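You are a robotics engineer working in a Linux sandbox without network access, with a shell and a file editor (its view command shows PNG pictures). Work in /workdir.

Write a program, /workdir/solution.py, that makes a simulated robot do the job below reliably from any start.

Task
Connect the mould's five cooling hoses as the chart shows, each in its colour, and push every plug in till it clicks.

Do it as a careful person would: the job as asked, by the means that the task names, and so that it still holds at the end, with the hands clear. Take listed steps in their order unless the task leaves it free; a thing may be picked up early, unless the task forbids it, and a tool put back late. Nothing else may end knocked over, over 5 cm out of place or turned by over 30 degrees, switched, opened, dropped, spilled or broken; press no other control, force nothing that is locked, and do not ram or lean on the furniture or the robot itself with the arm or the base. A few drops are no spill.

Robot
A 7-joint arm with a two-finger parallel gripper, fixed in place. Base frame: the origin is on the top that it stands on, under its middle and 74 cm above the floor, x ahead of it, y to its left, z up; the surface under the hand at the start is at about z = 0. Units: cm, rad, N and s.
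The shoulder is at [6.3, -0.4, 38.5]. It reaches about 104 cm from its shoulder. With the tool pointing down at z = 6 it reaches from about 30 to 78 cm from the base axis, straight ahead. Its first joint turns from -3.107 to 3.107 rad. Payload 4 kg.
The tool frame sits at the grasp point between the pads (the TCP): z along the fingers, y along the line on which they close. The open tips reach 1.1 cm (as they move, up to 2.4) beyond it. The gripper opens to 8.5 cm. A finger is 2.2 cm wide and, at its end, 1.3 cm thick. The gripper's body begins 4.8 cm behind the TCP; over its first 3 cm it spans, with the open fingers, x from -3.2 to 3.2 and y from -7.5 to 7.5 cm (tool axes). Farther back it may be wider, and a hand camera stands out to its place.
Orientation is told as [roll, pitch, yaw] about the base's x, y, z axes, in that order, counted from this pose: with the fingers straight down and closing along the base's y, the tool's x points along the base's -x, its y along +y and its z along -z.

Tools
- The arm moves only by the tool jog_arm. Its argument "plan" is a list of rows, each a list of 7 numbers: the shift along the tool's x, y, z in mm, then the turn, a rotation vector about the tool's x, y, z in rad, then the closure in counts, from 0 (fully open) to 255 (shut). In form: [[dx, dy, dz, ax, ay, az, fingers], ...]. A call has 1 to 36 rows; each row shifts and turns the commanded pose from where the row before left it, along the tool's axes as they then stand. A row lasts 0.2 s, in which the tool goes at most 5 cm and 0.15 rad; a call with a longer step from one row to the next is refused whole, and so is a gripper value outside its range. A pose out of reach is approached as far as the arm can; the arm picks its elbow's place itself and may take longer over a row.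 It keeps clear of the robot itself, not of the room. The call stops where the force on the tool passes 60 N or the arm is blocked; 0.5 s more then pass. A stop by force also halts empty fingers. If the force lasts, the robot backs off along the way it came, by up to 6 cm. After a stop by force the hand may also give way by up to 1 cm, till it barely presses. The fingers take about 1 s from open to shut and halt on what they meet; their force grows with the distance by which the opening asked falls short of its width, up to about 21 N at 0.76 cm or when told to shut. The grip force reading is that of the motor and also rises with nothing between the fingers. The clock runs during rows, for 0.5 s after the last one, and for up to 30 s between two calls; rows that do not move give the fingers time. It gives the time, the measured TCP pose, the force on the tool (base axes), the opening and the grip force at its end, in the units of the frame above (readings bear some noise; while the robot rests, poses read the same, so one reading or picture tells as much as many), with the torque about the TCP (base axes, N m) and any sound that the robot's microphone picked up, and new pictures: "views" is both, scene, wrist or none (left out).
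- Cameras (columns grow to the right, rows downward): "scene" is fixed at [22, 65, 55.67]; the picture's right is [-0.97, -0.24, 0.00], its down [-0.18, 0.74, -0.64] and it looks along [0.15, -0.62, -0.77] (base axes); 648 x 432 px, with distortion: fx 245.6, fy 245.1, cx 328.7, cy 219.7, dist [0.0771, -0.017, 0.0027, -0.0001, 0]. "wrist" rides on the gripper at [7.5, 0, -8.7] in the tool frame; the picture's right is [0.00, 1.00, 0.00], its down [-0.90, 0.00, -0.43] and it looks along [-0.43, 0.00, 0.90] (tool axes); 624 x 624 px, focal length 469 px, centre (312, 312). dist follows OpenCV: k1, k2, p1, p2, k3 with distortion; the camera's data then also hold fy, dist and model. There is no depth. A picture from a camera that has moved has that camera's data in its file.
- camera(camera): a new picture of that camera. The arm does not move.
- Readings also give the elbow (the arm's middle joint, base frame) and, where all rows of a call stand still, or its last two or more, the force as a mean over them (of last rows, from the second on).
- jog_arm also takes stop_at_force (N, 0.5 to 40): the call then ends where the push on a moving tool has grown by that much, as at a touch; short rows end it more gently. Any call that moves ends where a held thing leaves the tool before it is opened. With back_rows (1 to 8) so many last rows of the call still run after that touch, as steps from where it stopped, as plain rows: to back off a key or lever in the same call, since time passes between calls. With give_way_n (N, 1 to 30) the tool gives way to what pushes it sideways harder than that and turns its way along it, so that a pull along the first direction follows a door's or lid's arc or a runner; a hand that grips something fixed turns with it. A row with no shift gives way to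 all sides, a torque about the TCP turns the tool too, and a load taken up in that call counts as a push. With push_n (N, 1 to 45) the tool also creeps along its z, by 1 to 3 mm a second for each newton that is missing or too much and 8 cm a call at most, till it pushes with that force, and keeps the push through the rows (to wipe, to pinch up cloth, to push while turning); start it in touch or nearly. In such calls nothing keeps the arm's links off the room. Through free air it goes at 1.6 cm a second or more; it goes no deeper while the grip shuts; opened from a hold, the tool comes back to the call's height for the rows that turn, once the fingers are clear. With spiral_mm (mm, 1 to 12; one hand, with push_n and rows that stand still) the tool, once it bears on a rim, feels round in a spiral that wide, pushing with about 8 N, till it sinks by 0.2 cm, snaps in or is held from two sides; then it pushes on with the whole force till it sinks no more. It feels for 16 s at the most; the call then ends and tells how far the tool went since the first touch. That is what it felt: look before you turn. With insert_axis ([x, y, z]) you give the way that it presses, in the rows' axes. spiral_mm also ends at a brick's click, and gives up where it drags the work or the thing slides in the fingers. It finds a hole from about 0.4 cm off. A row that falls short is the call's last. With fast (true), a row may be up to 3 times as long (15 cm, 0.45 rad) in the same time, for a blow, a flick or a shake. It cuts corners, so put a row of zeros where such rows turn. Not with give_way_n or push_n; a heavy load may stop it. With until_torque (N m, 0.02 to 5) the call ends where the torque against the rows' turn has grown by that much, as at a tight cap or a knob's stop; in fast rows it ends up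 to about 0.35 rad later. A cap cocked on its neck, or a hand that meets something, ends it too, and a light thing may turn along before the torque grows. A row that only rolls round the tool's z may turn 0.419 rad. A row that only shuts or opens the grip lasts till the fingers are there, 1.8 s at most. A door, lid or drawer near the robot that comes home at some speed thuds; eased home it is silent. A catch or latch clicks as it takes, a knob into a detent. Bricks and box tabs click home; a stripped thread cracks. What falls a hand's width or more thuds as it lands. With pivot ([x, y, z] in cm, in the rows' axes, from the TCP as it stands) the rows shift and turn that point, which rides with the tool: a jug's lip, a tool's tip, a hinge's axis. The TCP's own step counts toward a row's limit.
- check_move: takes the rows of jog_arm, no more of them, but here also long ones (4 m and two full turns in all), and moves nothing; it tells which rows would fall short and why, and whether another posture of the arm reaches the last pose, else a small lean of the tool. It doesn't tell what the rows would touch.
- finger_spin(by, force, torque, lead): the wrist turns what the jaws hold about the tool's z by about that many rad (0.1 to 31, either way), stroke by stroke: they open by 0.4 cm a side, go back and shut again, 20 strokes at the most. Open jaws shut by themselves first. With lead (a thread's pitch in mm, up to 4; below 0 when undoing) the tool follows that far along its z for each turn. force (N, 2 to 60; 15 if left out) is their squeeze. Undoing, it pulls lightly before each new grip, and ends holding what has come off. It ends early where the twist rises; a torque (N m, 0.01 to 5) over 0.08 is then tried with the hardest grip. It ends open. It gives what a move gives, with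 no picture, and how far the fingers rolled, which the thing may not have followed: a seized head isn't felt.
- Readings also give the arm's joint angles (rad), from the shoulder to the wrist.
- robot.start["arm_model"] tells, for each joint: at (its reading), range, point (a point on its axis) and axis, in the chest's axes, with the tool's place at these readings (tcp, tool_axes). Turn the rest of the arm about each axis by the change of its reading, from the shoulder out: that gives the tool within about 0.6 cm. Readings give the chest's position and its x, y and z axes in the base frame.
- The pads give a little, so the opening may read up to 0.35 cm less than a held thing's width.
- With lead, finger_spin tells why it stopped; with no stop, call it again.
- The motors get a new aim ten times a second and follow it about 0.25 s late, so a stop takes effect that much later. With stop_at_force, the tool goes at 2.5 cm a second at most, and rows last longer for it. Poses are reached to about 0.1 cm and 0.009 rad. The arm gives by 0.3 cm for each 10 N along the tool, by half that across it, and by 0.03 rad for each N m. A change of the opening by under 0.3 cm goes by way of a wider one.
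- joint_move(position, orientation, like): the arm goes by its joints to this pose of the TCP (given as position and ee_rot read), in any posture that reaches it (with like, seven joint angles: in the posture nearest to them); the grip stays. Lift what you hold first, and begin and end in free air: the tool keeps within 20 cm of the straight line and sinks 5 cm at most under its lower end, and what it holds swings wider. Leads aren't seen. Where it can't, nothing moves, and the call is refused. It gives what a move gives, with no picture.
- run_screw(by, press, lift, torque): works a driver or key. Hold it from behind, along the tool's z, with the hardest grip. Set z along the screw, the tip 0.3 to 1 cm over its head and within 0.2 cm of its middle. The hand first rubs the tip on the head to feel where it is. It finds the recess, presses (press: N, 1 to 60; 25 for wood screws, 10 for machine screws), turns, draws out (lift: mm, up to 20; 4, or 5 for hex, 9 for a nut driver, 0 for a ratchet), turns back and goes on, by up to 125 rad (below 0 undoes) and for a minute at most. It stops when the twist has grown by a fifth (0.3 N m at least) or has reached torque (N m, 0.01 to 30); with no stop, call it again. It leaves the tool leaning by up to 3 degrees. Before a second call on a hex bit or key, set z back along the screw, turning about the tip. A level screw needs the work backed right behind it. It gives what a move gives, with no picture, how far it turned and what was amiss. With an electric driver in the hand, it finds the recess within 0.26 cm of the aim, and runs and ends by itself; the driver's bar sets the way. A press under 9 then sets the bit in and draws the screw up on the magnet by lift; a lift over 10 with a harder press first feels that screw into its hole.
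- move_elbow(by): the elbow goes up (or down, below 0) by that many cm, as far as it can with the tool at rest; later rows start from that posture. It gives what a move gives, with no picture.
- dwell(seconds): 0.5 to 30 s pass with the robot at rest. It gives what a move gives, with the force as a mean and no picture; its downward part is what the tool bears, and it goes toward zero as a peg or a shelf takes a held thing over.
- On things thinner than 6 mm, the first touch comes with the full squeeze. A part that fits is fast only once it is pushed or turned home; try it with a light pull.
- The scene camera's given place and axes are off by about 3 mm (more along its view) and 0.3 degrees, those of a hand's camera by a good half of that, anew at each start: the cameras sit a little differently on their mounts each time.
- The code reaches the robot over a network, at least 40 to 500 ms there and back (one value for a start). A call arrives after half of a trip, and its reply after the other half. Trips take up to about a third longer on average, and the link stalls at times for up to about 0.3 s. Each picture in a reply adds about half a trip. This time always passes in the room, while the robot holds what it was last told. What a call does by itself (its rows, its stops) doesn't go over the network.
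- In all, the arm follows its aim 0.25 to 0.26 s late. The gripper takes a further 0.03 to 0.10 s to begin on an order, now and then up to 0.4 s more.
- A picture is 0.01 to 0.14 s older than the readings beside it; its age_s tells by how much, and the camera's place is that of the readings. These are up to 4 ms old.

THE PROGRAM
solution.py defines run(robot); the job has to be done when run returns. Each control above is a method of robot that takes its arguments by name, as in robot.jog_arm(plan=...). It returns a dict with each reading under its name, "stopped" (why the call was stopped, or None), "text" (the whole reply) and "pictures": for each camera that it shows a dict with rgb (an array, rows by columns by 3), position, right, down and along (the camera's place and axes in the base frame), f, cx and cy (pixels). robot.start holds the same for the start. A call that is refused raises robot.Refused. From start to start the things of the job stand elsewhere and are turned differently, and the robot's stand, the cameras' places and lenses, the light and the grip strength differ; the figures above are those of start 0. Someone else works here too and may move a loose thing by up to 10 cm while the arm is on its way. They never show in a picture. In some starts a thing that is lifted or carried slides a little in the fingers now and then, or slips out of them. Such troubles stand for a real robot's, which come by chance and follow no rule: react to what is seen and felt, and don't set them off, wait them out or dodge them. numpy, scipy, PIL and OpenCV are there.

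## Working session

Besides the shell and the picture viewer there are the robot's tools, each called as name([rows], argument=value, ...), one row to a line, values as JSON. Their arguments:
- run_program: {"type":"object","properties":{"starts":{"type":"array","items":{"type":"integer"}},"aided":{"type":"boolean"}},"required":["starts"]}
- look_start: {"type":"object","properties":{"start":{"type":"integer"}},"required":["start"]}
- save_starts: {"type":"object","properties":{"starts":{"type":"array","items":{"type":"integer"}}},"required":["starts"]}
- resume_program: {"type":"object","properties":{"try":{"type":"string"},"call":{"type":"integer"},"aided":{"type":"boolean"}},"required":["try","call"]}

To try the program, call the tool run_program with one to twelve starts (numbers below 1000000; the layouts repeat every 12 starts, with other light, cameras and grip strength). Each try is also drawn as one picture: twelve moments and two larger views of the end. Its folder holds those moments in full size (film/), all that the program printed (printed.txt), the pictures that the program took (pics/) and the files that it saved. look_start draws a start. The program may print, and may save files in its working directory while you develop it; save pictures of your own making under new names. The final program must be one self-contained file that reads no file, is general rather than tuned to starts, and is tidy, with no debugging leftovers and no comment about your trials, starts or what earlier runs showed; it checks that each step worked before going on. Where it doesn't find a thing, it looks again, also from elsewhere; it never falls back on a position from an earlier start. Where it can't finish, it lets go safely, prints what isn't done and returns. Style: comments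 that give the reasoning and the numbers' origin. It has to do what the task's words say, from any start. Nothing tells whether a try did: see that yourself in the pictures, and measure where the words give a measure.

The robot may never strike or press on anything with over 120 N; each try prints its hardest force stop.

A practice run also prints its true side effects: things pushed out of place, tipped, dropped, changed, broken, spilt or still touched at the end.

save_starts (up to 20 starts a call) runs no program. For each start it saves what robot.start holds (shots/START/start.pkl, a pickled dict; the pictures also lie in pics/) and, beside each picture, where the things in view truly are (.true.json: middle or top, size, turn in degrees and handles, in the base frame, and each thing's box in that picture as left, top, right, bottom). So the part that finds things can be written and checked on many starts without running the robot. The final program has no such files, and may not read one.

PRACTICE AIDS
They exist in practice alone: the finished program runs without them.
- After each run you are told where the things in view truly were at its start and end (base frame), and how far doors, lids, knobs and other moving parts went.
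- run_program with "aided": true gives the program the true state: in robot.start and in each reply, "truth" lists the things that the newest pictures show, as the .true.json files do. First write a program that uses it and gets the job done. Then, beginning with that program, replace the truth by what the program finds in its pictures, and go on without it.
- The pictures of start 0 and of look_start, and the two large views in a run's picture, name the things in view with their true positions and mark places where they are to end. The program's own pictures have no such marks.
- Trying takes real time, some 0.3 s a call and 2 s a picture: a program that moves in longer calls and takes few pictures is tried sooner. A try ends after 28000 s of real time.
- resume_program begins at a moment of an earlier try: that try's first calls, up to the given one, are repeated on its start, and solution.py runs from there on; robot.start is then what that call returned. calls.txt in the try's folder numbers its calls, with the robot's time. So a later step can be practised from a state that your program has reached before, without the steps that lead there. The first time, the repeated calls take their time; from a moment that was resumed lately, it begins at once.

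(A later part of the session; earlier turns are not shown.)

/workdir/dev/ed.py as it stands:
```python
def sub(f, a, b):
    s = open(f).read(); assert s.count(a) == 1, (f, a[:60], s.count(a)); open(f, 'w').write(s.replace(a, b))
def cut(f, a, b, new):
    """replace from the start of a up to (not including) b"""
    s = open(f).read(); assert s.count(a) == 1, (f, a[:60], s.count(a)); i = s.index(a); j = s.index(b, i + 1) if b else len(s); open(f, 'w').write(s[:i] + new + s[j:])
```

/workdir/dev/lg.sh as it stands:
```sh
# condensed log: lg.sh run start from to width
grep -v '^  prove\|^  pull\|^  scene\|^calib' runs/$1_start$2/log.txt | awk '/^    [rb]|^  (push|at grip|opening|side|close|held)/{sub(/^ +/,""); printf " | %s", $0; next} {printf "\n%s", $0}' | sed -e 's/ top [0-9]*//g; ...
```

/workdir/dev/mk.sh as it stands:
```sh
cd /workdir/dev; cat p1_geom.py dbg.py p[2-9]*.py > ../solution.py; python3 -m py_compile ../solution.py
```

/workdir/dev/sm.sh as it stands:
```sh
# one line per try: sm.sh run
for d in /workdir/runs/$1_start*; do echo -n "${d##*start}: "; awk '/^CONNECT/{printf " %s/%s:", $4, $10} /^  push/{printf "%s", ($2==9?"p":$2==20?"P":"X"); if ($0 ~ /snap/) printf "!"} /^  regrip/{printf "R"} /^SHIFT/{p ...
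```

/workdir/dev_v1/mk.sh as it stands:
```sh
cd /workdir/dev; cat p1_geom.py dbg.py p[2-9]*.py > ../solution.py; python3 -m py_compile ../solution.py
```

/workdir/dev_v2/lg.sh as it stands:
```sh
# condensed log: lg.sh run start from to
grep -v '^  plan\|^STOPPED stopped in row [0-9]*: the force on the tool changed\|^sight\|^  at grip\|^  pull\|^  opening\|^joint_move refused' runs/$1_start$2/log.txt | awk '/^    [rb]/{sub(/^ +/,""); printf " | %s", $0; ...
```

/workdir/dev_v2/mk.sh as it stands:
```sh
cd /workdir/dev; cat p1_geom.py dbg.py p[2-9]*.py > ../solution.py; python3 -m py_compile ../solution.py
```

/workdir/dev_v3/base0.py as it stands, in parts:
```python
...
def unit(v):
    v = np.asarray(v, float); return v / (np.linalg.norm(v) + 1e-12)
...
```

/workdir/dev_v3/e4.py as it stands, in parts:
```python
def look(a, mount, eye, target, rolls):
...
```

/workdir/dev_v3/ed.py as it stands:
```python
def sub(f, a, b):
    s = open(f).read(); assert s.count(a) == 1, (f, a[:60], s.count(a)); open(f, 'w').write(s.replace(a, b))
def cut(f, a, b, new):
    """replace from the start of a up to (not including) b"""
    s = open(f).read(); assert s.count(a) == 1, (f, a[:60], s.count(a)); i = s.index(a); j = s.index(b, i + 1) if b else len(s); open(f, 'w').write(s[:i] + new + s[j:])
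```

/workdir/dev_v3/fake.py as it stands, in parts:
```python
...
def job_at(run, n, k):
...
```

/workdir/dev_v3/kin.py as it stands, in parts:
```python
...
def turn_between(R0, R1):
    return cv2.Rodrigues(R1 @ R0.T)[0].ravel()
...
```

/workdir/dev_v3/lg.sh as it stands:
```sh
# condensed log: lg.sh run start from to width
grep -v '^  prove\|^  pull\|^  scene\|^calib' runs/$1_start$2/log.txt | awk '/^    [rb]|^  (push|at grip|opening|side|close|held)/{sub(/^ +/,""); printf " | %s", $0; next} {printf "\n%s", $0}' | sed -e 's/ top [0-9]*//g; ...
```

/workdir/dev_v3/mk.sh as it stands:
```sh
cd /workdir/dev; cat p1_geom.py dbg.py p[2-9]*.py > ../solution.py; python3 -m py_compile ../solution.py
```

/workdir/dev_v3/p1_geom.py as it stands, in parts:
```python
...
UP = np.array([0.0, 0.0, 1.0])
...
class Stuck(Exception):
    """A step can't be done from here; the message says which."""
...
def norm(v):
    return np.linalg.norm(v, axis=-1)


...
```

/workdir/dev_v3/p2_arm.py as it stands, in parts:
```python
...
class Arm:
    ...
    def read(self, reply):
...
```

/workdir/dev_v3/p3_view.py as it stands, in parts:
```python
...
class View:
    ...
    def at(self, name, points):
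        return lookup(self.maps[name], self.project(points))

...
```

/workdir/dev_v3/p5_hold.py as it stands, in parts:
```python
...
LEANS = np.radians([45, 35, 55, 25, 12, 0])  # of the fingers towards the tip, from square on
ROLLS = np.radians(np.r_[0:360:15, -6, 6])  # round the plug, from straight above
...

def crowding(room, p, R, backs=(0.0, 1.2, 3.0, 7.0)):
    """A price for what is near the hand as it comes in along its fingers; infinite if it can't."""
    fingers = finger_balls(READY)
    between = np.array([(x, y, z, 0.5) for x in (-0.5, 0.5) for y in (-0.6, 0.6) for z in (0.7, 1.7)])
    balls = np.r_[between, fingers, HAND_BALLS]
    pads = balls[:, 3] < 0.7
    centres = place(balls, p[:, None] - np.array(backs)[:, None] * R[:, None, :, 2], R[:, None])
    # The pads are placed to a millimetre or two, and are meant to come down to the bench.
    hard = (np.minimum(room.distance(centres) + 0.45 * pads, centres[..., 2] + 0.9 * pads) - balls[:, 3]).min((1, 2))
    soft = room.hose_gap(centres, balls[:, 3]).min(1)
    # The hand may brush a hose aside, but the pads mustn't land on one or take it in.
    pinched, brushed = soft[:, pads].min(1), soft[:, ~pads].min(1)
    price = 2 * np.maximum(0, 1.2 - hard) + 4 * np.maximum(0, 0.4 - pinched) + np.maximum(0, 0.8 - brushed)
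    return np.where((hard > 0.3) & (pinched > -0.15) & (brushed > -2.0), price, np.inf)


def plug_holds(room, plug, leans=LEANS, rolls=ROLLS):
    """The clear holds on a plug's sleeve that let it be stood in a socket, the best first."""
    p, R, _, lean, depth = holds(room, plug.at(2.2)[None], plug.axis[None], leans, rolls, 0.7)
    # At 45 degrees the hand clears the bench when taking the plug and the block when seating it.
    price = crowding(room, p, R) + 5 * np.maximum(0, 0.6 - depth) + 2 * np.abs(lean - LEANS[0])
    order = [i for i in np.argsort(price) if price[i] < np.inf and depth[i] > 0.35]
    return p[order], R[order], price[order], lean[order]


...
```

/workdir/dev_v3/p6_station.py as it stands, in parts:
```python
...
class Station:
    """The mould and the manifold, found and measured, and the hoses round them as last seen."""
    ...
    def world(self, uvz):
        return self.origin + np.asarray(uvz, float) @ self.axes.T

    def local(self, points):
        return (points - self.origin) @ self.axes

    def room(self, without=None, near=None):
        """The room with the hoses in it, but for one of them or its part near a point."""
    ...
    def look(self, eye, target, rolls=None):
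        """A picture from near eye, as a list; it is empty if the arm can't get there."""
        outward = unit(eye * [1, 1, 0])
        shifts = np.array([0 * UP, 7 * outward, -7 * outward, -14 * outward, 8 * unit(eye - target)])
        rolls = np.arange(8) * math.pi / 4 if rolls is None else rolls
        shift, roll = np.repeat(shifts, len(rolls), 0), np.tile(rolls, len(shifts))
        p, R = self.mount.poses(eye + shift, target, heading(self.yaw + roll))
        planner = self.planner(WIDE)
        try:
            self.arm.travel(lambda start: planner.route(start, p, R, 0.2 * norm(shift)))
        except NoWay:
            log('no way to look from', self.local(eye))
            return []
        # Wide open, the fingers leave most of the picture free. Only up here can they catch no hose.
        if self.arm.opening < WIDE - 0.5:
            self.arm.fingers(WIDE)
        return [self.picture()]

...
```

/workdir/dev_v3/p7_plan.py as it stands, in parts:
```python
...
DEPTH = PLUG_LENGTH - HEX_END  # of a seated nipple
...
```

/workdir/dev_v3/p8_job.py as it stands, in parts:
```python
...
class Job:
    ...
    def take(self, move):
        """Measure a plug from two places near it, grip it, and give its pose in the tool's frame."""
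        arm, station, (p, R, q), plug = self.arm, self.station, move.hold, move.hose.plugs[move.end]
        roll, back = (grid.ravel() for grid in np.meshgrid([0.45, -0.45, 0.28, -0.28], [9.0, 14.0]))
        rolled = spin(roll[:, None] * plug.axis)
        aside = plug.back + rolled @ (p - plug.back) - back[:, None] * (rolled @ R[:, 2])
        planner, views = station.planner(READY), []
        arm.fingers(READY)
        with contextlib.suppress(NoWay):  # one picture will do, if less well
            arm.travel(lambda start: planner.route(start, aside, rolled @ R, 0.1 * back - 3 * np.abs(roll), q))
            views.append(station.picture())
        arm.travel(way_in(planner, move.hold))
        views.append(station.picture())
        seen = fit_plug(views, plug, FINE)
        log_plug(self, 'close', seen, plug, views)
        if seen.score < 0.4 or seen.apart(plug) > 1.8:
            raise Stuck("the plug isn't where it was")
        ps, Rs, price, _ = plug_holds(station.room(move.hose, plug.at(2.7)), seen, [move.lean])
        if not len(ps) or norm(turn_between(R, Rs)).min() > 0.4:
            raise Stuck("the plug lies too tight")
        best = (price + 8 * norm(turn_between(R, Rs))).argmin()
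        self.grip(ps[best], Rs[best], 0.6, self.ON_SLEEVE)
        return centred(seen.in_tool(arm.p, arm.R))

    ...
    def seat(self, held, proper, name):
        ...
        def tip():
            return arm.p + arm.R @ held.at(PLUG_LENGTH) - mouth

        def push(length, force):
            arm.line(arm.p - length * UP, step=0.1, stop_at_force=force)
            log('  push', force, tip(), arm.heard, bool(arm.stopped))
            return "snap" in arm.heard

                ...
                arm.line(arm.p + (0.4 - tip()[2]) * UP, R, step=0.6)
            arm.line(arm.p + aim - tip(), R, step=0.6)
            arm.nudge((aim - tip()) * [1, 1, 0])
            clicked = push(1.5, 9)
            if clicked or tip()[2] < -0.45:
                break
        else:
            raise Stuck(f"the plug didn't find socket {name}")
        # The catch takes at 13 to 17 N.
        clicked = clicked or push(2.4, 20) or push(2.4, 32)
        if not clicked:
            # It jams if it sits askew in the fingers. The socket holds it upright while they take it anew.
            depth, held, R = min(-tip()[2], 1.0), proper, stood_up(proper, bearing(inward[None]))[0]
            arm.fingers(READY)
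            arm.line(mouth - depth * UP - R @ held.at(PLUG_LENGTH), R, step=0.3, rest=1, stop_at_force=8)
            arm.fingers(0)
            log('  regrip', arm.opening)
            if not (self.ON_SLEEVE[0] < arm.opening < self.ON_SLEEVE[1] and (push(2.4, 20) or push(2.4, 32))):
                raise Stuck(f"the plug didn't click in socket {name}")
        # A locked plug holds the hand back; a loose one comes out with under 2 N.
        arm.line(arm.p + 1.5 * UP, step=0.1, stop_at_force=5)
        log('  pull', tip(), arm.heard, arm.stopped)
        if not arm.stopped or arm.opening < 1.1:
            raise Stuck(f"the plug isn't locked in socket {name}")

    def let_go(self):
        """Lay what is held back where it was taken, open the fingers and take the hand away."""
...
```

```bash
cd /workdir; sh dev/sm.sh 029; grep -h "^  push 9" runs/029_start*/log.txt | awk '{print}' | sed -e 's/\[ */[/' | awk '{gsub(/[\[\]]/," "); print $5, $6, $7}' | sort -n | awk '{printf "%s %s %s; ", $1,$2,$3} END {print ""}' | fold -w 200; grep -n -B12 -A12 regrip runs/029_start31/log.txt | cut -c1-220
```

```text
24:  3/45:pP! shift-blue B/45:pP! 5/45:pP! D/45:pP! 2/12:pP! C/35:pP! A/55:(T) shift-blue 6/45:pP! A/45:pP! shift-black 1/45:pP! 4/45:pP!
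25:  D/45:pP! 5/25:pP! B/45:pP! shift-blue 3/35:pP! shift-red C/45:pP! 2/25:(T) shift-red 2/25:pppPX! A/45:pP! 6/35:pppP! shift-black 1/45:pP! 4/45:pP!
26:  B/45:pP! 3/45:pP! 5/45:pP! D/35:(T) shift-red D/45:pP! 2/35:pppP! C/35:pP! shift-blue A/35:pP! 6/35:(T) shift-blue 6/35:pP! shift-black 1/45:ppppP! 4/45:pP!
27:  3/45:pP! B/35:pP! 5/45:pP! shift-red D/45:pP! 2/45:pP! C/35:pP! A/35:pPX! shift-blue 6/35:pP! shift-black 1/45:pP! 4/45:pP!
28:  D/45:pP! 5/45:ppP! B/45:pP! 3/35:pP! 2/35:pP! C/45:pP! A/45:pP! shift-blue 6/45:ppP! 1/12:pP! shift-black 4/45:pP!
29:  3/45:pP! B/45:pP! 5/45:pP! D/35:pP! shift-red shift-red shift-red C/35:(T) C/45:pP! shift-red 2/25:pppP! A/45:pP! 6/25:pppPX! shift-black 1/45:pP! 4/45:pP!
30:  B/45:(T) B/45:pP! 3/45:ppP!<thud> D/55:pP! 5/45:ppP! 2/45:ppP! C/25:(T) shift-red C/25:pP! 1/45:pP! shift-black 4/45:pP! A/45:(T) 6/45:pP! A/45:pP!
31: <S> B/45:pP! 3/35:pP! D/45:pP! shift-red shift-red 5/45:pP! C/45:pP! 2/35:pP! A/35:pP! 6/45:pP! shift-black 1/45:ppp<S>PXRPX! 4/45:pP!
32:  5/45:ppP! D/45:pP! 3/45:ppP! B/35:pP! 2/45:pP! C/25:pppppP! 6/45:pP! A/45:pP! shift-black 1/45:pP! 4/45:pP!
33:  B/25:pP! 3/35:pP! D/45:pP! 5/35:pP! 2/45:pP! C/25:pP! 6/45:pP! A/45:pP! shift-black<S>(T) 1/0:(T) 1/25:(T) shift-black(T) shift-black(T)(T)(T)
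34:  3/45:pP! B/45:pP! 5/45:ppP! D/45:pP! C/35:pP! shift-red 2/45:pP! 4/45:pP! 1/45:pP! 6/45:pP! A/45:pP!
35:  shift-blue B/45:pP! 3/45:pP! 5/25:pP! D/35:pP! C/35:pP! 2/35:pP! A/45:pP! 6/12:pP! shift-black 1/45:pP! 4/45:pP!
-0.88 False ; -0.86 False ; -0.85 False ; -0.85 False ; -0.85 False ; -0.85 False ; -0.85 True ; -0.84 False ; -0.84 False ; -0.83 False ; -0.83 False ; -0.83 False ; -0.83 False ; -0.83 False ; -0.83
 False ; -0.83 False ; -0.83 True ; -0.82 False ; -0.82 False ; -0.82 False ; -0.82 False ; -0.82 False ; -0.82 False ; -0.82 False ; -0.82 False ; -0.82 False ; -0.82 True ; -0.82 True ; -0.82 True ;
 -0.81 False ; -0.81 False ; -0.81 False ; -0.81 False ; -0.81 False ; -0.81 False ; -0.81 False ; -0.81 True ; -0.8 False ; -0.8 False ; -0.8 False ; -0.8 False ; -0.8 False ; -0.8 False ; -0.8 False
 ; -0.8 False ; -0.79 False ; -0.79 False ; -0.79 False ; -0.79 False ; -0.79 False ; -0.79 False ; -0.79 False ; -0.79 False ; -0.79 False ; -0.79 False ; -0.79 True ; -0.78 False ; -0.78 False ; -0.
78 False ; -0.78 False ; -0.78 False ; -0.78 False ; -0.78 False ; -0.78 False ; -0.78 False ; -0.78 False ; -0.78 False ; -0.78 False ; -0.78 False ; -0.78 False ; -0.78 True ; -0.77 False ; -0.77 Fa
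lse ; -0.77 False ; -0.77 False ; -0.77 False ; -0.77 False ; -0.77 False ; -0.77 False ; -0.76 False ; -0.76 False ; -0.76 False ; -0.76 False ; -0.76 False ; -0.76 False ; -0.76 False ; -0.76 False 
; -0.76 False ; -0.76 False ; -0.75 False ; -0.75 False ; -0.75 False ; -0.75 True ; -0.74 False ; -0.74 False ; -0.74 False ; -0.74 False ; -0.74 False ; -0.74 False ; -0.73 False ; -0.73 False ; -0.
72 False ; -0.72 False ; -0.72 False ; -0.72 False ; -0.72 False ; -0.71 False ; -0.71 False ; -0.7 False ; -0.7 False ; -0.7 False ; -0.69 False ; -0.68 False ; -0.68 False ; -0.68 False ; -0.65 Fals
e ; -0.58 False ; -0.55 False ; -0.34 True ; -0.09 True ; -0.09 True ; -0.09 True ; -0.09 True ; -0.08 True ; -0.08 True ; -0.07 True ; -0.06 True ; -0.06 True ; -0.05 True ; -0.04 True ; -0.04 True ;
 -0.01 True ; -0.01 True ; -0.01 True ; -0. True ; 0. True ; 0. True ; 0.01 True ; 0.02 True ; 0.02 True ; 0.04 True ; 0.04 True ; 0.06 True ; 0.2 True ; 0.2 True ; 
184-CONNECT black 0 1 price 2.4 risk 0.6 lean 45
185-  close score 0.87 moved [ 0.34 -0.04 -0.69] [-0.05  0.    0.04] 
186-  at grip [ 0.07 -0.02 -0.03] None
187-  opening 1.4
188-  side 135 fall 52
189-  held score 0.47 moved [0.09 0.09 0.27] [ 0.   -0.02 -0.  ] 
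190-  push 9 [ 0.09 -0.02  0.2 ]  True
191-  push 9 [0.25 0.05 0.2 ]  True
192-  push 9 [-0.21  0.03 -0.55]  False
193-STOPPED stopped in row 25: the held thing left the tool; the commanded pose is now the measured one at 1026.9
194-  push 20 [-1.25  0.13 -3.21]  True
195-  push 32 [-1.43  0.35 -3.49]  True
196:  regrip 1.5
197-  push 20 [ 0.05 -0.01 -1.1 ]  True
198-  push 32 [ 0.01  0.   -1.51] snap True
199-  pull [-0.04 -0.04 -1.49]  stopped in row 8: the force on the tool changed by as much as was asked; the commanded pose now lies on the row's line, as far along as the tool got
200-  scene 17 t 1050
201-  scene 18 t 1056
202-survey 13 4 views t 1083 cpu 76
203-    red 0.40 D 5 top 32
204-    red 0.31 2 C top 28
205-    blue 0.42 B 3 top 27
206-    blue 0.26 6 A top 28
207-    black 0.26 1 [20 12  3] 0.59 top 18
208-  prove black 1 4 least 0.7 risk 0.0 total 0.6
```

```bash
cd /workdir; grep -h "^  pull" runs/029_start*/log.txt | cut -c1-200 | head -30; grep -h -B3 "too tight" runs/029_start*/log.txt | cut -c1-200; cat dev/t15.py dev/t18.py
```

```text
  pull [-0.02 -0.07 -1.42]  stopped in row 5: the force on the tool changed by as much as was asked; the commanded pose now lies on the row's line, as far along as the tool got
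  pull [ 0.01 -0.05 -1.39]  stopped in row 3: the force on the tool changed by as much as was asked; the commanded pose now lies on the row's line, as far along as the tool got
  pull [-0.03 -0.12 -1.43]  stopped in row 5: the force on the tool changed by as much as was asked; the commanded pose now lies on the row's line, as far along as the tool got
  pull [ 0.04 -0.07 -1.45]  stopped in row 4: the force on the tool changed by as much as was asked; the commanded pose now lies on the row's line, as far along as the tool got
  pull [ 0.01  0.   -1.35]  stopped in row 4: the force on the tool changed by as much as was asked; the commanded pose now lies on the row's line, as far along as the tool got
  pull [ 0.05 -0.14 -1.39]  stopped in row 3: the force on the tool changed by as much as was asked; the commanded pose now lies on the row's line, as far along as the tool got
  pull [ 0.03 -0.05 -1.36]  stopped in row 4: the force on the tool changed by as much as was asked; the commanded pose now lies on the row's line, as far along as the tool got
  pull [ 0.06 -0.05 -1.37]  stopped in row 4: the force on the tool changed by as much as was asked; the commanded pose now lies on the row's line, as far along as the tool got
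  pull [ 0.12  0.01 -1.4 ]  stopped in row 5: the force on the tool changed by as much as was asked; the commanded pose now lies on the row's line, as far along as the tool got
  pull [ 0.04 -0.05 -1.39]  stopped in row 5: the force on the tool changed by as much as was asked; the commanded pose now lies on the row's line, as far along as the tool got
  pull [ 0.03  0.02 -1.37]  stopped in row 3: the force on the tool changed by as much as was asked; the commanded pose now lies on the row's line, as far along as the tool got
  pull [-0.01  0.03 -1.4 ]  stopped in row 3: the force on the tool changed by as much as was asked; the commanded pose now lies on the row's line, as far along as the tool got
  pull [ 0.05  0.04 -1.41]  stopped in row 4: the force on the tool changed by as much as was asked; the commanded pose now lies on the row's line, as far along as the tool got
  pull [ 0.06  0.   -1.36]  stopped in row 6: the force on the tool changed by as much as was asked; the commanded pose now lies on the row's line, as far along as the tool got
  pull [ 0.04  0.01 -1.36]  stopped in row 4: the force on the tool changed by as much as was asked; the commanded pose now lies on the row's line, as far along as the tool got
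  pull [-0.15  0.16 -1.32]  stopped in row 5: the force on the tool changed by as much as was asked; the commanded pose now lies on the row's line, as far along as the tool got
  pull [ 0.08  0.04 -1.36]  stopped in row 3: the force on the tool changed by as much as was asked; the commanded pose now lies on the row's line, as far along as the tool got
  pull [-0.07  0.07 -1.37]  stopped in row 5: the force on the tool changed by as much as was asked; the commanded pose now lies on the row's line, as far along as the tool got
  pull [ 0.05  0.05 -1.39]  stopped in row 3: the force on the tool changed by as much as was asked; the commanded pose now lies on the row's line, as far along as the tool got
  pull [ 0.07  0.02 -1.42]  stopped in row 6: the force on the tool changed by as much as was asked; the commanded pose now lies on the row's line, as far along as the tool got
  pull [ 0.1  -0.05 -1.48]  stopped in row 4: the force on the tool changed by as much as was asked; the commanded pose now lies on the row's line, as far along as the tool got
  pull [ 0.07 -0.04 -1.46]  stopped in row 5: the force on the tool changed by as much as was asked; the commanded pose now lies on the row's line, as far along as the tool got
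  pull [ 0.1  -0.02 -1.55]  stopped in row 4: the force on the tool changed by as much as was asked; the commanded pose now lies on the row's line, as far along as the tool got
  pull [ 0.07 -0.08 -1.46]  stopped in row 4: the force on the tool changed by as much as was asked; the commanded pose now lies on the row's line, as far along as the tool got
  pull [ 0.    0.22 -1.73]  stopped in row 4: the force on the tool changed by as much as was asked; the commanded pose now lies on the row's line, as far along as the tool got
  pull [ 0.07  0.25 -2.13]  stopped in row 4: the force on the tool changed by as much as was asked; the commanded pose now lies on the row's line, as far along as the tool got
  pull [ 0.06  0.11 -1.49]  stopped in row 4: the force on the tool changed by as much as was asked; the commanded pose now lies on the row's line, as far along as the tool got
  pull [ 0.06  0.04 -1.46]  stopped in row 5: the force on the tool changed by as much as was asked; the commanded pose now lies on the row's line, as far along as the tool got
  pull [ 0.34 -0.23 -1.49]  stopped in row 5: the force on the tool changed by as much as was asked; the commanded pose now lies on the row's line, as far along as the tool got
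  pull [ 0.06  0.02 -1.47]  stopped in row 4: the force on the tool changed by as much as was asked; the commanded pose now lies on the row's line, as far along as the tool got
  prove blue 1 A least 5.4 risk 2.3 total 5.4
CONNECT blue 1 A price 5.4 risk 2.3 lean 55
  close score 0.68 moved [-0.02  0.02  0.06] [ 0.   -0.01 -0.  ] 
TROUBLE the plug lies too tight
--
  prove red 1 2 least 4.3 risk 2.8 total 4.3
CONNECT red 1 2 price 4.3 risk 2.8 lean 25
  close score 0.91 moved [-0.02 -0.07  0.05] [ 0.01 -0.01 -0.02] 
TROUBLE the plug lies too tight
--
  prove red 1 D least 3.0 risk 2.0 total 3.0
CONNECT red 1 D price 3.0 risk 2.0 lean 35
  close score 0.90 moved [0.05 0.02 0.05] [-0.   -0.01  0.  ] 
TROUBLE the plug lies too tight
--
  prove blue 1 6 least 4.0 risk 2.4 total 4.0
CONNECT blue 1 6 price 4.0 risk 2.4 lean 35
  close score 0.94 moved [ 0.1   0.02 -0.05] [-0.02 -0.    0.03] 
TROUBLE the plug lies too tight
--
  prove red 1 C least 10.7 risk 2.8 total 10.8
CONNECT red 1 C price 10.8 risk 2.8 lean 35
  close score 0.57 moved [ 0.36 -0.67  1.37] [ 0.07 -0.13 -0.14] 
TROUBLE the plug lies too tight
--
  prove red 1 C least 5.3 risk 3.1 total 5.3
CONNECT red 1 C price 5.3 risk 3.1 lean 25
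  close score 0.92 moved [-0.01 -0.04  0.03] [ 0.   -0.01 -0.01] 
TROUBLE the plug lies too tight
--
  prove blue 0 A least 2.8 risk 0.3 total 2.7
CONNECT blue 0 A price 2.7 risk 0.3 lean 45
  close score 0.88 moved [-0.48  1.01  0.82] [ 0.01 -0.05 -0.02] 
TROUBLE the plug lies too tight
exec(open('/workdir/dev/fake.py').read())
# all survey looks reachable from one another?
Station.picture = lambda s, **k: 1
for n in (1,2,3,4,5,6,7,8,9,11):
    job = job_at(13, n, 1); st = job.station; t = time.process_time(); out = []
    for eye, target in st.VIEWS + st.MORE_VIEWS + st.VIEWS[::-1]:
        n0 = job.arm.robot.n; v = st.look(st.world(eye), st.world(target)); e = st.local(job.arm.p + job.arm.R @ st.mount.place)
        out.append('%d/%.0f' % (job.arm.robot.n - n0, norm(e - eye)) if v else 'NO')
    print(n, out, '%.1fs' % (time.process_time() - t))
exec(open('/workdir/dev/fake.py').read())
import sys, re
run = int(sys.argv[1])
for d in sorted(glob.glob('/workdir/runs/%03d_start*' % run)):
    n = int(d.split('start')[1]); k = s = 0
    for l in open(d + '/log.txt'):
        if l.startswith('survey'): s = int(l.split()[1])
        if l.startswith(('  close', '  held')): k += 1; last = l
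        if l.startswith('CONNECT'): c = l.split()
        if 'too tight' in l:
            job = job_at(run, n, s); st = job.station; D = pickle.load(open(d + '/close%02d.pkl' % k, 'rb'))
            before, seen = Plug(**D['before']), Plug(**D['seen'])
            hose = min(st.hoses, key=lambda h: min(p.apart(before) for p in h.plugs)); room = st.room(hose, before.at(2.7))
            print(n, c[1:4], c[-1], last.strip()[6:], st.local(seen.at(2.7)))
            for plug in before, seen:
                p, R, _, lean, depth = holds(room, plug.at(2.2)[None], plug.axis[None], [np.radians(float(c[-1]))], ROLLS, 0.7)
                far = norm(turn_between(D['R'], R)) if len(R) else np.zeros(0)
                fingers = finger_balls(READY); between = np.array([(x, y, z, 0.5) for x in (-0.5, 0.5) for y in (-0.6, 0.6) for z in (0.7, 1.7)])
                balls = np.r_[between, fingers, HAND_BALLS]; pads = balls[:, 3] < 0.7
                centres = place(balls, p[:, None] - np.array((0.0, 1.2, 3.0, 7.0))[:, None] * R[:, None, :, 2], R[:, None])
                hard = (np.minimum(room.distance(centres) + 0.45 * pads, centres[..., 2] + 0.9 * pads) - balls[:, 3]).min((1, 2))
                soft = room.hose_gap(centres, balls[:, 3]).min(1)
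                print('    ', *['| turn %.2f hard %.2f pinch %.2f brush %.1f depth %.2f' % (far[i], hard[i], soft[i, pads].min(), soft[i, ~pads].min(), depth[i]) for i in np.argsort(far)[:2]])
```

```bash
cd /workdir; export OMP_NUM_THREADS=1; python3 dev/t18.py 29 2>&1 | cut -c1-220; cat dev/fake.py
```

```text
24 ['blue', '1', 'A'] 55 score 0.68 moved [-0.02  0.02  0.06] [ 0.   -0.01 -0.  ] [-25.6    5.91   2.21]
     | turn 0.01 hard 0.74 pinch 0.86 brush -0.2 depth 0.70
    
25 ['red', '1', '2'] 25 score 0.91 moved [-0.02 -0.07  0.05] [ 0.01 -0.01 -0.02] [14.16 21.02  0.86]
     | turn 0.00 hard 1.23 pinch 0.18 brush 2.6 depth 0.36 | turn 0.16 hard 1.17 pinch -0.29 brush 2.0 depth 0.70
     | turn 0.03 hard 1.24 pinch 0.18 brush 2.6 depth 0.25 | turn 0.16 hard 1.15 pinch -0.33 brush 2.0 depth 0.63
26 ['red', '1', 'D'] 35 score 0.90 moved [0.05 0.02 0.05] [-0.   -0.01  0.  ] [30.33 10.96  0.72]
     | turn 0.01 hard 1.01 pinch 1.51 brush 1.4 depth 0.35 | turn 0.10 hard -1.30 pinch 1.55 brush 1.5 depth 0.60
     | turn 0.01 hard 1.02 pinch 1.57 brush 1.5 depth 0.34 | turn 0.10 hard -1.27 pinch 1.61 brush 1.5 depth 0.59
26 ['blue', '1', '6'] 35 score 0.94 moved [ 0.1   0.02 -0.05] [-0.02 -0.    0.03] [11.14  9.79  1.11]
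     | turn 0.00 hard 0.35 pinch 3.00 brush 2.8 depth 0.52 | turn 0.15 hard -0.63 pinch 3.00 brush 2.5 depth 0.70
     | turn 0.03 hard 0.21 pinch 3.00 brush 3.0 depth 0.65 | turn 0.16 hard -0.66 pinch 3.00 brush 3.0 depth 0.70
29 ['red', '1', 'C'] 35 score 0.57 moved [ 0.36 -0.67  1.37] [ 0.07 -0.13 -0.14] [-21.57   7.46   1.71]
     | turn 0.01 hard 1.58 pinch 0.48 brush 2.1 depth 0.70 | turn 0.26 hard 1.76 pinch 0.31 brush 1.4 depth 0.70
     | turn 0.44 hard 1.13 pinch -0.58 brush 0.1 depth 0.55 | turn 0.68 hard 0.37 pinch -0.88 brush -0.3 depth 0.54
30 ['red', '1', 'C'] 25 score 0.92 moved [-0.01 -0.04  0.03] [ 0.   -0.01 -0.01] [-29.91  10.4    0.74]
     | turn 0.01 hard 0.68 pinch 3.00 brush 3.0 depth 0.38 | turn 0.11 hard -0.07 pinch 3.00 brush 2.3 depth 0.64
     | turn 0.01 hard 0.64 pinch 3.00 brush 3.0 depth 0.35 | turn 0.11 hard -0.11 pinch 3.00 brush 2.3 depth 0.60
30 ['blue', '0', 'A'] 45 score 0.88 moved [-0.48  1.01  0.82] [ 0.01 -0.05 -0.02] [-34.25  22.96   0.75]
     | turn 0.00 hard 1.54 pinch 3.00 brush 3.0 depth 0.70 | turn 0.26 hard 1.97 pinch 3.00 brush 3.0 depth 0.70
     | turn 0.42 hard 1.24 pinch 3.00 brush 3.0 depth 0.36 | turn 0.53 hard 1.17 pinch 3.00 brush 3.0 depth 0.62
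exec(open('/workdir/dev/off.py').read())
import traceback
class Fake:
    class Refused(Exception): pass
    def __init__(s, start, q):
        s.start = start; s.kin = Kinematics(start); s.q = np.array(q); s.op = 8.5; s.trail = []; s.n = 0
    def reply(s, **k):
        p, R = s.kin.forward(s.q)[:2]; s.n += 1
        return {'position': p, 'ee_rot': Rotation.from_matrix(R @ FINGERS_DOWN).as_euler('xyz'), 'joint angles': s.q, 'opening': s.op, 'wrist_force': [0, 0, 0], 'stopped': None, 'time': 0, **k}
    def joint_move(s, position, orientation, like):
        R = Rotation.from_euler('xyz', orientation).as_matrix() @ FINGERS_DOWN
        q = s.kin.solve(np.array([position]), R[None], np.array([like]), 10)[0][0]
        s.trail += list(np.linspace(s.q, q, 8)); s.q = q; return s.reply()
    def dwell(s, seconds): return s.reply()
    def jog_arm(s, plan, **o):
        p, R = s.kin.forward(s.q)[:2]
        for r in plan:
            p = p + R @ np.array(r[:3]) / 10; R = R @ spin(r[3:6]); s.q = s.kin.solve(p[None], R[None], s.q[None], 6)[0][0]; s.trail.append(s.q)
        s.op = max(1.47, 8.55 * (1 - plan[-1][6] / 255)); return s.reply()
def run_dir(run, n): return '/workdir/runs/%03d_start%d' % (run, n)
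def start_dict(n):
    return pickle.load(open(f'/workdir/shots/{n if os.path.exists(f"/workdir/shots/{n}") else n % 12}/start.pkl', 'rb'))
def job_at(run, n, k):
    d = pickle.load(open(run_dir(run, n) + '/survey%02d.pkl' % k, 'rb'))
    rb = Fake(start_dict(n), d['q']); job = Job(rb); st = job.station; job.arm.read(rb.reply())
    S = d['sockets']; o, ax, yaw = d['frame']; m = np.mean([S[x] for x in 'ABCD'], 0); e = S['A'] - S['C'] + S['B'] - S['D']
    st.furnish(np.r_[o[:2], yaw], np.r_[m[:2], math.atan2(e[1], e[0])]); st.sockets = S; st.mount.error = d['error']
    st.hoses = [Hose(h[0], [Plug(**p) for p in h[1]], *h[2:]) for h in d['hoses']]
    name = None
    for l in open(run_dir(run, n) + '/log.txt'):
        if l.startswith('CONNECT'): name = l.split()[3]
        if l.startswith(('  push', '  poke')) and 'snap' in l: st.home.add(name)
        if l.startswith('survey %d ' % k): break
    st.home = d.get('home', st.home); st.edge = d.get('edge', 26.5); job.d = d
    return job
_pics = {}
def views_at(run, n, d, mount, blocks, opening=8.5, after=0):
    if (run, n) not in _pics:
        fs = sorted(glob.glob(run_dir(run, n) + '/pics/*wrist.json'), key=lambda f: int(os.path.basename(f).split('_')[0]))
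        _pics[run, n] = fs, np.array([json.load(open(f))['position'] for f in fs]), np.array([json.load(open(f)).get('age_s', 0) for f in fs])
    fs, P, A = _pics[run, n]; out = []
    for k, e in enumerate(d['eyes']):
        far = norm(P - e[:3]) + (np.abs(A - d['ages'][k]) if d.get('ages') and d['ages'][k] is not None else 0)
        i = far.argmin(); v = View(loadpic(fs[i]), mount, opening); v.hide_behind(blocks); v.file = fs[i]; out.append(v)
    return out
```

```bash
cd /workdir/dev; cp -r /workdir/dev /workdir/dev_v4; export OMP_NUM_THREADS=1
cat > /tmp/e.py <<'EOF'
from ed import *
sub('p5_hold.py', 'def crowding(room, p, R, backs=(0.0, 1.2, 3.0, 7.0)):\n    """A price for what is near the hand as it comes in along its fingers; infinite if it can\'t."""',
 'def crowding(room, p, R, grace=0.0):\n    """A price for what is near the hand as it comes in along its fingers; infinite if it can\'t.\n\n    grace is taken off the gaps that are needed."""')
sub('p5_hold.py', 'np.array(backs)[:, None]', 'np.array([[0.0], [1.2], [3.0], [7.0]])')
sub('p5_hold.py', '(hard > 0.3) & (pinched > -0.15) & (brushed > -2.0)', '(hard + grace > 0.3) & (pinched + grace > -0.15) & (brushed + grace > -2.0)')
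sub('p5_hold.py', 'def plug_holds(room, plug, leans=LEANS, rolls=ROLLS):', 'def plug_holds(room, plug, leans=LEANS, rolls=ROLLS, grace=0.0):')
sub('p5_hold.py', 'price = crowding(room, p, R) + 5', 'price = crowding(room, p, R, grace) + 5')
sub('p5_hold.py', 'depth[i] > 0.35]', 'depth[i] + grace > 0.35]')
sub('p8_job.py', '''        ps, Rs, price, _ = plug_holds(station.room(move.hose, plug.at(2.7)), seen, [move.lean])
        if not len(ps) or norm(turn_between(R, Rs)).min() > 0.4:''', '''        # Measured from so near, the plug's place needs less to spare than when the hold was chosen.
        ps, Rs, price, _ = plug_holds(station.room(move.hose, plug.at(2.7)), seen, [move.lean], grace=0.12)
        if not len(ps) or norm(turn_between(R, Rs)).min() > 0.5:''')
sub('p8_job.py', '''        # The catch takes at 13 to 17 N.
        clicked = clicked or push(2.4, 20) or push(2.4, 32)
''', '''        # The catch takes at 13 to 17 N. More is no use once the fingers have slid down the plug.
        clicked = clicked or push(2.4, 20) or (tip()[2] > -DEPTH - 0.8 and push(2.4, 32))
''')
sub('p8_job.py', '''            raise Stuck(f"the plug isn't locked in socket {name}")
''', '''            raise Stuck(f"the plug isn't locked in socket {name}")
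        push(1.5, 10)  # back through the catch's play
''')
EOF
python3 /tmp/e.py
cat > t19.py <<'EOF'
exec(open('/workdir/dev/fake.py').read())
Station.picture = lambda s, **k: 1
for n in range(24, 36):
    job = job_at(29, n, 2); st = job.station; t = time.process_time(); out = []
    for eye, target in st.VIEWS + st.MORE_VIEWS + st.VIEWS[::-1]:
        n0 = job.arm.robot.n; v = st.look(st.world(eye), st.world(target)); e = st.local(job.arm.p + job.arm.R @ st.mount.place)
        out.append('%d/%.0f' % (job.arm.robot.n - n0, norm(e - eye)) if v else 'NO')
    print(n, out, '%.1fs' % (time.process_time() - t), st.world(st.VIEWS[0][0]), st.local(np.zeros(3)))
EOF
sh mk.sh; python3 t19.py 2>&1 | cut -c1-220; grep -c "no way to look" ../runs/029*/log.txt
```

```text
24 ['1/0', '2/0', '2/0', '2/0', '1/0', '3/0', '2/0', '6/7', '1/0', '3/0', '4/0'] 1.0s [24.   43.97 44.  ] [-49.97 -10.98   0.  ]
25 ['2/0', '2/0', '1/0', '3/0', '1/7', '2/0', '3/7', '1/7', '1/0', '2/0', '2/0'] 0.9s [-3.52 51.59 44.  ] [-59.97  -5.99   0.  ]
26 ['1/0', '2/0', '2/0', '2/7', '1/7', '2/0', '4/0', '5/7', '1/0', '2/0', '2/0'] 1.0s [33.97 54.03 44.  ] [-59.91 -21.06   0.  ]
27 ['1/0', '2/0', '2/0', '1/0', '1/7', '2/0', '2/0', '3/0', '1/0', '2/0', '2/0'] 0.9s [14.15 40.99 44.  ] [-64.98  14.     0.  ]
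28 ['1/0', '2/0', '1/0', '3/7', '2/7', '1/0', '3/0', '3/7', '2/0', '2/0', '2/7'] 0.9s [-0.15 55.26 44.  ] [-64.96  -6.18   0.  ]
29 ['1/0', '3/0', '2/0', '3/0', '2/0', '3/0', '2/0', '3/7', '2/0', '2/0', '3/0'] 1.0s [ 7.11 40.96 44.  ] [-59.97   9.04   0.  ]
no way to look from [-26.  33.  44.]
no way to look from [-26.  33.  44.]
30 ['NO', '3/0', '2/0', '3/0', '1/0', '3/0', '3/7', '3/0', '2/0', '2/0', 'NO'] 0.9s [-3.55 44.69 44.  ] [-55.07  -1.12   0.  ]
31 ['1/0', '2/0', '1/0', '3/7', '2/7', '2/0', '3/0', '3/7', '2/0', '2/0', '2/7'] 1.1s [-0.01 55.22 44.  ] [-65.05  -6.05   0.  ]
32 ['1/0', '2/0', '2/0', '3/0', '1/0', '3/0', '4/0', '3/0', '1/0', '1/0', '3/0'] 1.1s [44.53  3.43 44.  ] [-55.06  -0.91   0.  ]
33 ['2/0', '2/0', '2/0', '1/0', '1/7', '2/0', '3/0', '3/0', '1/0', '2/0', '2/0'] 1.1s [48.21 -7.15 44.  ] [-65.1    3.91   0.  ]
34 ['1/0', '2/0', '2/0', '1/0', '1/0', '2/0', '4/0', '4/0', '1/0', '2/0', '2/0'] 1.0s [34.01 33.94 44.  ] [-60.04  -0.91   0.  ]
35 ['2/0', '2/0', '2/0', '1/0', '2/0', '3/0', '3/0', '2/0', '1/0', '2/0', '2/0'] 1.0s [ 71.01 -19.02  44.  ] [45.01 13.99  0.  ]
../runs/029_start24/log.txt:0
../runs/029_start25/log.txt:0
../runs/029_start26/log.txt:0
../runs/029_start27/log.txt:0
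../runs/029_start28/log.txt:1
../runs/029_start29/log.txt:0
../runs/029_start30/log.txt:16
../runs/029_start31/log.txt:0
../runs/029_start32/log.txt:0
../runs/029_start33/log.txt:0
../runs/029_start34/log.txt:0
../runs/029_start35/log.txt:0Traceback (most recent call last):
  File "/tmp/e.py", line 1, in <module>
    from ed import *
ModuleNotFoundError: No module named 'ed'
```

```bash
cd /workdir/dev; export OMP_NUM_THREADS=1
cat >> /tmp/e.py <<'EOF'
sub('p6_station.py', '''        shifts = np.array([0 * UP, 7 * outward, -7 * outward, -14 * outward, 8 * unit(eye - target)])
''', '''        side = np.cross(UP, outward)
        shifts = np.array([0 * UP, 7 * outward, -7 * outward, -14 * outward, 8 * unit(eye - target), 11 * side, -11 * side])
''')
EOF
PYTHONPATH=. python3 /tmp/e.py; sh mk.sh; python3 t19.py 2>&1 | cut -c1-220
```

```text
24 ['1/0', '2/0', '2/0', '2/0', '1/0', '3/0', '2/0', '6/7', '1/0', '3/0', '4/0'] 1.2s [24.   43.97 44.  ] [-49.97 -10.98   0.  ]
25 ['2/11', '2/0', '2/0', '3/0', '1/7', '2/0', '2/11', '3/7', '2/0', '2/0', '2/0'] 1.1s [-3.52 51.59 44.  ] [-59.97  -5.99   0.  ]
26 ['1/0', '2/0', '2/0', '2/7', '1/7', '2/0', '4/0', '5/7', '1/0', '2/0', '2/0'] 1.1s [33.97 54.03 44.  ] [-59.91 -21.06   0.  ]
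27 ['1/0', '2/0', '2/0', '1/0', '1/7', '2/0', '2/0', '3/0', '1/0', '2/0', '2/0'] 1.1s [14.15 40.99 44.  ] [-64.98  14.     0.  ]
28 ['1/0', '2/0', '1/0', '3/7', '2/7', '1/0', '3/0', '3/7', '2/0', '2/0', '2/7'] 1.2s [-0.15 55.26 44.  ] [-64.96  -6.18   0.  ]
29 ['1/0', '3/0', '2/0', '3/0', '2/0', '3/0', '2/0', '3/7', '2/0', '2/0', '3/0'] 1.0s [ 7.11 40.96 44.  ] [-59.97   9.04   0.  ]
30 ['1/11', '2/0', '2/0', '3/0', '1/0', '3/0', '2/11', '2/7', '2/0', '2/0', '2/11'] 1.0s [-3.55 44.69 44.  ] [-55.07  -1.12   0.  ]
31 ['1/0', '2/0', '1/0', '3/7', '2/7', '2/0', '3/0', '3/7', '2/0', '2/0', '2/7'] 1.4s [-0.01 55.22 44.  ] [-65.05  -6.05   0.  ]
32 ['1/0', '2/0', '2/0', '3/0', '1/0', '3/0', '4/0', '3/0', '1/0', '1/0', '3/0'] 1.3s [44.53  3.43 44.  ] [-55.06  -0.91   0.  ]
33 ['2/0', '2/0', '2/0', '1/0', '1/7', '2/0', '3/0', '3/0', '1/0', '2/0', '2/0'] 1.1s [48.21 -7.15 44.  ] [-65.1    3.91   0.  ]
34 ['1/0', '2/0', '2/0', '1/0', '1/0', '2/0', '4/0', '4/0', '1/0', '2/0', '2/0'] 1.1s [34.01 33.94 44.  ] [-60.04  -0.91   0.  ]
35 ['2/0', '2/0', '2/0', '1/0', '2/0', '3/0', '3/0', '2/0', '1/0', '2/0', '2/0'] 1.0s [ 71.01 -19.02  44.  ] [45.01 13.99  0.  ]
```

```bash
cd /workdir/dev; export OMP_NUM_THREADS=1
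python3 - <<'EOF'
from ed import *
sub('p6_station.py', '0.2 * norm(shift)))', '0.03 * norm(shift) ** 2))')
EOF
sh mk.sh; python3 t19.py 2>&1 | cut -c1-120; ls ../runs/029_start33 ../runs/029_start33/film | head -80; ls ../runs
```

```text
24 ['1/0', '2/0', '2/0', '2/0', '1/0', '3/0', '2/0', '6/7', '1/0', '3/0', '4/0'] 1.7s [24.   43.97 44.  ] [-49.97 -10.98
25 ['2/0', '2/0', '1/0', '3/0', '1/7', '2/0', '3/7', '3/0', '2/0', '3/0', '2/0'] 1.2s [-3.52 51.59 44.  ] [-59.97  -5.99
26 ['1/0', '2/0', '2/0', '2/7', '1/7', '2/0', '4/0', '5/7', '1/0', '2/0', '2/0'] 1.3s [33.97 54.03 44.  ] [-59.91 -21.06
27 ['1/0', '2/0', '2/0', '1/0', '1/7', '2/0', '2/0', '3/0', '1/0', '2/0', '2/0'] 1.3s [14.15 40.99 44.  ] [-64.98  14.  
28 ['1/0', '2/0', '1/0', '3/7', '2/7', '1/0', '3/0', '3/7', '2/0', '2/0', '2/7'] 1.1s [-0.15 55.26 44.  ] [-64.96  -6.18
29 ['1/0', '3/0', '2/0', '3/0', '2/0', '3/0', '2/0', '3/7', '2/0', '2/0', '3/0'] 1.3s [ 7.11 40.96 44.  ] [-59.97   9.04
30 ['1/11', '2/0', '2/0', '3/0', '1/0', '3/0', '2/11', '2/7', '2/0', '2/0', '2/11'] 1.9s [-3.55 44.69 44.  ] [-55.07  -1
31 ['1/0', '2/0', '1/0', '3/7', '2/7', '2/0', '3/0', '3/7', '2/0', '2/0', '2/7'] 1.7s [-0.01 55.22 44.  ] [-65.05  -6.05
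32 ['1/0', '2/0', '2/0', '3/0', '1/0', '3/0', '4/0', '3/0', '1/0', '1/0', '3/0'] 1.1s [44.53  3.43 44.  ] [-55.06  -0.91
33 ['2/0', '2/0', '2/0', '1/0', '1/7', '2/0', '3/0', '3/0', '1/0', '2/0', '2/0'] 1.1s [48.21 -7.15 44.  ] [-65.1    3.91
34 ['1/0', '2/0', '2/0', '1/0', '1/0', '2/0', '4/0', '4/0', '1/0', '2/0', '2/0'] 1.2s [34.01 33.94 44.  ] [-60.04  -0.91
35 ['2/0', '2/0', '2/0', '1/0', '2/0', '3/0', '3/0', '2/0', '1/0', '2/0', '2/0'] 1.0s [ 71.01 -19.02  44.  ] [45.01 13.9
../runs/029_start33:
calls.txt
close01.pkl
close03.pkl
close05.pkl
close07.pkl
close09.pkl
close11.pkl
close13.pkl
close15.pkl
close17.pkl
close19.pkl
film
film.png
held02.pkl
held04.pkl
held06.pkl
held08.pkl
held10.pkl
held12.pkl
held14.pkl
held16.pkl
held18.pkl
log.txt
pics
printed.txt
scene01.jpg
scene02.jpg
scene03.jpg
scene04.jpg
scene05.jpg
scene06.jpg
scene07.jpg
scene08.jpg
scene09.jpg
scene10.jpg
scene11.jpg
scene12.jpg
scene13.jpg
scene14.jpg
scene15.jpg
scene16.jpg
scene17.jpg
scene18.jpg
scene19.jpg
scene20.jpg
scene21.jpg
scene22.jpg
scene23.jpg
solution.py
survey01.jpg
survey01.pkl
survey02.jpg
survey02.pkl
survey03.jpg
survey03.pkl
survey04.jpg
survey04.pkl
survey05.jpg
survey05.pkl
survey06.jpg
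survey06.pkl
survey07.jpg
survey07.pkl
survey08.jpg
survey08.pkl
survey09.jpg
survey09.pkl
survey10.jpg
survey10.pkl
survey11.jpg
survey11.pkl
survey12.jpg
survey12.pkl
survey13.jpg
survey13.pkl
survey14.jpg
survey14.pkl
survey15.jpg
survey15.pkl
003_start0
004_start0
005_start0
006_start0
007_start0
008_start0
008_start8
009_start1
009_start10
009_start11
009_start2
009_start3
009_start4
009_start5
009_start6
009_start7
009_start9
010_start10
010_start6
011_start4
011_start6
012_start0
012_start10
013_start1
013_start11
013_start2
013_start3
013_start4
013_start5
013_start6
013_start7
013_start8
013_start9
014_start9
015_start12
015_start13
015_start14
015_start15
015_start16
015_start17
015_start18
015_start19
015_start20
015_start21
015_start22
015_start23
016_start9
017_start21
018_start21
019_start21
020_start21
021_start21
022_start21
023_start21
024_start21
025_start21
026_start21
027_start21
028_start21
029_start24
029_start25
029_start26
029_start27
029_start28
029_start29
029_start30
029_start31
029_start32
029_start33
029_start34
029_start35
```

look_start(start=45)

```text
time: 0.0
position: [14.74, -43.56, 34.49]
ee_rot: [0.0, 0.0, 0.0]
wrist_force: [0.5, -1.0, -0.3]
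ft_torque: [0.02, 0.01, 0.0]
opening: 8.5
grip_force: 0.0
joint angles: [-1.342, 0.375, 0.047, 1.595, -0.019, 1.173, -1.747]
elbow: [9.04, -15.21, 77.67]
chest position: [0.01, 0.01, 38.48]
chest axes: [[1.0, 0.0004, 0.0], [-0.0004, 1.0, 0.0], [0.0, 0.0, 1.0]]
pictures: runs/030_start45/pics/000_scene.png, runs/030_start45/pics/000_wrist.png
```

View /workdir/runs/029_start33/survey12.jpg

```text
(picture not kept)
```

```bash
cd /workdir; sh dev/lg.sh 029 33 18 60 260; cat runs/029_start33/printed.txt; cat dev/exp.py; ls dev/e*.py; ls runs/029_start33/pics | wc -l
```

```text
CONNECT blue 1 A price 1.4 risk 0.0 lean 45 | close score 0.94 moved [0.14 -0.04 -0.12] [-0.02 0.01 0.02] | at grip [0.01 -0.01 0.02] None | opening 1.43 | side 90 fall 0 | held score 0.87 moved [-0.06 0.1 0.21] [0.01 0. -0.01] | push 9 [-0.12 0.01 -0.81] Fals
survey 10 4 views t 658 | red 0.36 5 D | red 0.27 2 C | blue 0.37 3 B | blue 0.23 6 A | black 0.31 [15 5 1] 0.69 [-15 10 1] 0.75
 shift black price 0.4 1.9 turn -0 rise 5 [-12.16 9.42 2.72] -> [-16.19 19.55 3.03]
SHIFT black | at grip [0.04 -0.09 0.02] None
STOPPED STOP1 | opening 0.62
TROUBLE the hose is caught
survey 11 4 views t 706 | red 0.48 5 D | red 0.18 C 2 | blue 0.28 B 3 | blue 0.21 6 A | black 0.32 [15 6 1] 0.67 [-15 10 1] 0.73
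CONNECT black 1 1 price 6.6 risk 4.1 lean 0 | close score 0.83 moved [0.13 -0.03 0.05] [-0. -0.01 0.02] | at grip [0.01 0.03 -0.02] None | opening 1.47 | side 120 fall 52 | held score 0.01 moved [1.74 0.05 0.06] [-0. 0.01 -0.02] 
TROUBLE the plug has slipped out of the fingers
survey 12 7 views t 809 | red 0.24 5 D | red 0.19 2 C | blue 0.26 3 B | blue 0.22 A 6 | black 0.38 [15 6 1] 0.64 [-15 10 1] 0.56
CONNECT black 1 1 price 6.3 risk 4.1 lean 25 | close score 0.70 moved [0.19 -0.02 -0.01] [-0.03 0. 0.06] | at grip [-0.01 0.04 -0.07] None | opening 1.49
TROUBLE the hose is caught
survey 13 7 views t 886 | red 0.24 5 D | red 0.20 C 2 | blue 0.25 3 B | blue 0.21 6 A | black 0.35 [15 6 1] 0.67 [-15 10 1] 0.58
 shift black price 0.4 2.2 turn 7 rise 5 [-15.25 10.17 2.67] -> [-19.53 18.77 2.91]
SHIFT black | at grip [0.24 -0.03 -1.44] STOP7 
TROUBLE something is in the fingers' way
survey 14 7 views t 945 | red 0.20 5 D | red 0.16 2 C | blue 0.25 B 3 | blue 0.20 6 A | black 0.37 [15 6 1] 0.63 [-15 10 1] 0.61
 shift black price 0.4 4.0 turn 9 rise 5 [-14.42 10.11 2.66] -> [-18.66 18.48 3.03]
SHIFT black | at grip [-0.05 0.04 -0.02] None | opening 1.44
TROUBLE the hose is caught
survey 15 7 views t 1029 | red 0.24 5 D | red 0.19 2 C | blue 0.27 3 B | blue 0.22 6 A | black 0.28 [15 6 1] 0.68 [-14 12 1] 0.75
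TROUBLE a black hose is trapped
survey 16 7 views t 1060 | red 0.20 5 D | red 0.17 C 2 | blue 0.24 3 B | blue 0.21 6 A | black 0.28 [15 6 1] 0.70 [-14 12 1] 0.72
TROUBLE a black hose is trapped
survey 17 7 views t 1090 | red 0.18 5 D | red 0.17 2 C | blue 0.23 3 B | blue 0.21 6 A | black 0.27 [15 6 1] 0.69 [-14 12 1] 0.72
GIVING UP a black hose is trapped
END ['2', '3', '5', '6', 'A', 'B', 'C', 'D']
Looking again: the hose is caught.
Looking again: the plug has slipped out of the fingers.
Looking again: the hose is caught.
Looking again: something is in the fingers' way.
Looking again: the hose is caught.
Looking again: a black hose is trapped.
Looking again: a black hose is trapped.
Giving up: a black hose is trapped.
Not done: the black hose from 4 to 1.
# exp.py run start survey file : builds ../solution.py = program + embedded station state + experiment (must define go(job))
import sys, pickle, base64, glob
run, n, k, f = int(sys.argv[1]), int(sys.argv[2]), int(sys.argv[3]), sys.argv[4]
import os, numpy as np
d = pickle.load(open('/workdir/runs/%03d_start%d/survey%02d.pkl' % (run, n, k), 'rb'))
s = pickle.load(open(f'/workdir/shots/{n if os.path.exists(f"/workdir/shots/{n}") else n % 12}/start.pkl', 'rb'))
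s = {a: b for a, b in s.items() if a != 'pictures'} | {'pictures': {'wrist': {a: b for a, b in s['pictures']['wrist'].items() if a != 'rgb'}}}
def plain(x):
    if isinstance(x, np.ndarray): return x.tolist()
    if isinstance(x, np.generic): return x.item()
    if isinstance(x, dict): return {a: plain(b) for a, b in x.items()}
    if isinstance(x, (list, tuple)): return [plain(b) for b in x]
    return x
src = ''.join(open(x).read() for x in ['p1_geom.py', 'dbg.py'] + sorted(glob.glob('p[2-9]*.py')))
src += f'''
STATE = {plain({a: b for a, b in d.items() if a not in ('eyes', 'ages', 'blocks')})!r}
START = {plain(s)!r}
def run(robot):
    class R:
        start = START
        def __getattr__(s, a): return getattr(robot, a)
    job = Job(R()); st = job.station; d = STATE
    job.arm.closure = 0
    job.arm.read(robot.dwell(seconds=0.5))
    S = {{k: np.array(v) for k, v in d['sockets'].items()}}; o, ax, yaw = d['frame']; m = np.mean([S[x] for x in 'ABCD'], 0); e = S['A'] - S['C'] + S['B'] - S['D']
    st.furnish(np.r_[o[:2], yaw], np.r_[m[:2], math.atan2(e[1], e[0])]); st.sockets = S; st.mount.error = np.array(d['error'])
    st.hoses = [Hose(np.array(h[0]), [Plug(**p) for p in h[1]], *h[2:]) for h in d['hoses']]
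    st.home = set(d['home']); st.edge = d['edge']
    go(job)
''' + open(f).read()
open('/workdir/solution.py', 'w').write(src)
dev/e1.py
dev/e2.py
dev/e3.py
dev/e4.py
dev/e5.py
dev/e6.py
dev/e7.py
dev/e8.py
dev/ed.py
dev/exp.py
282
```

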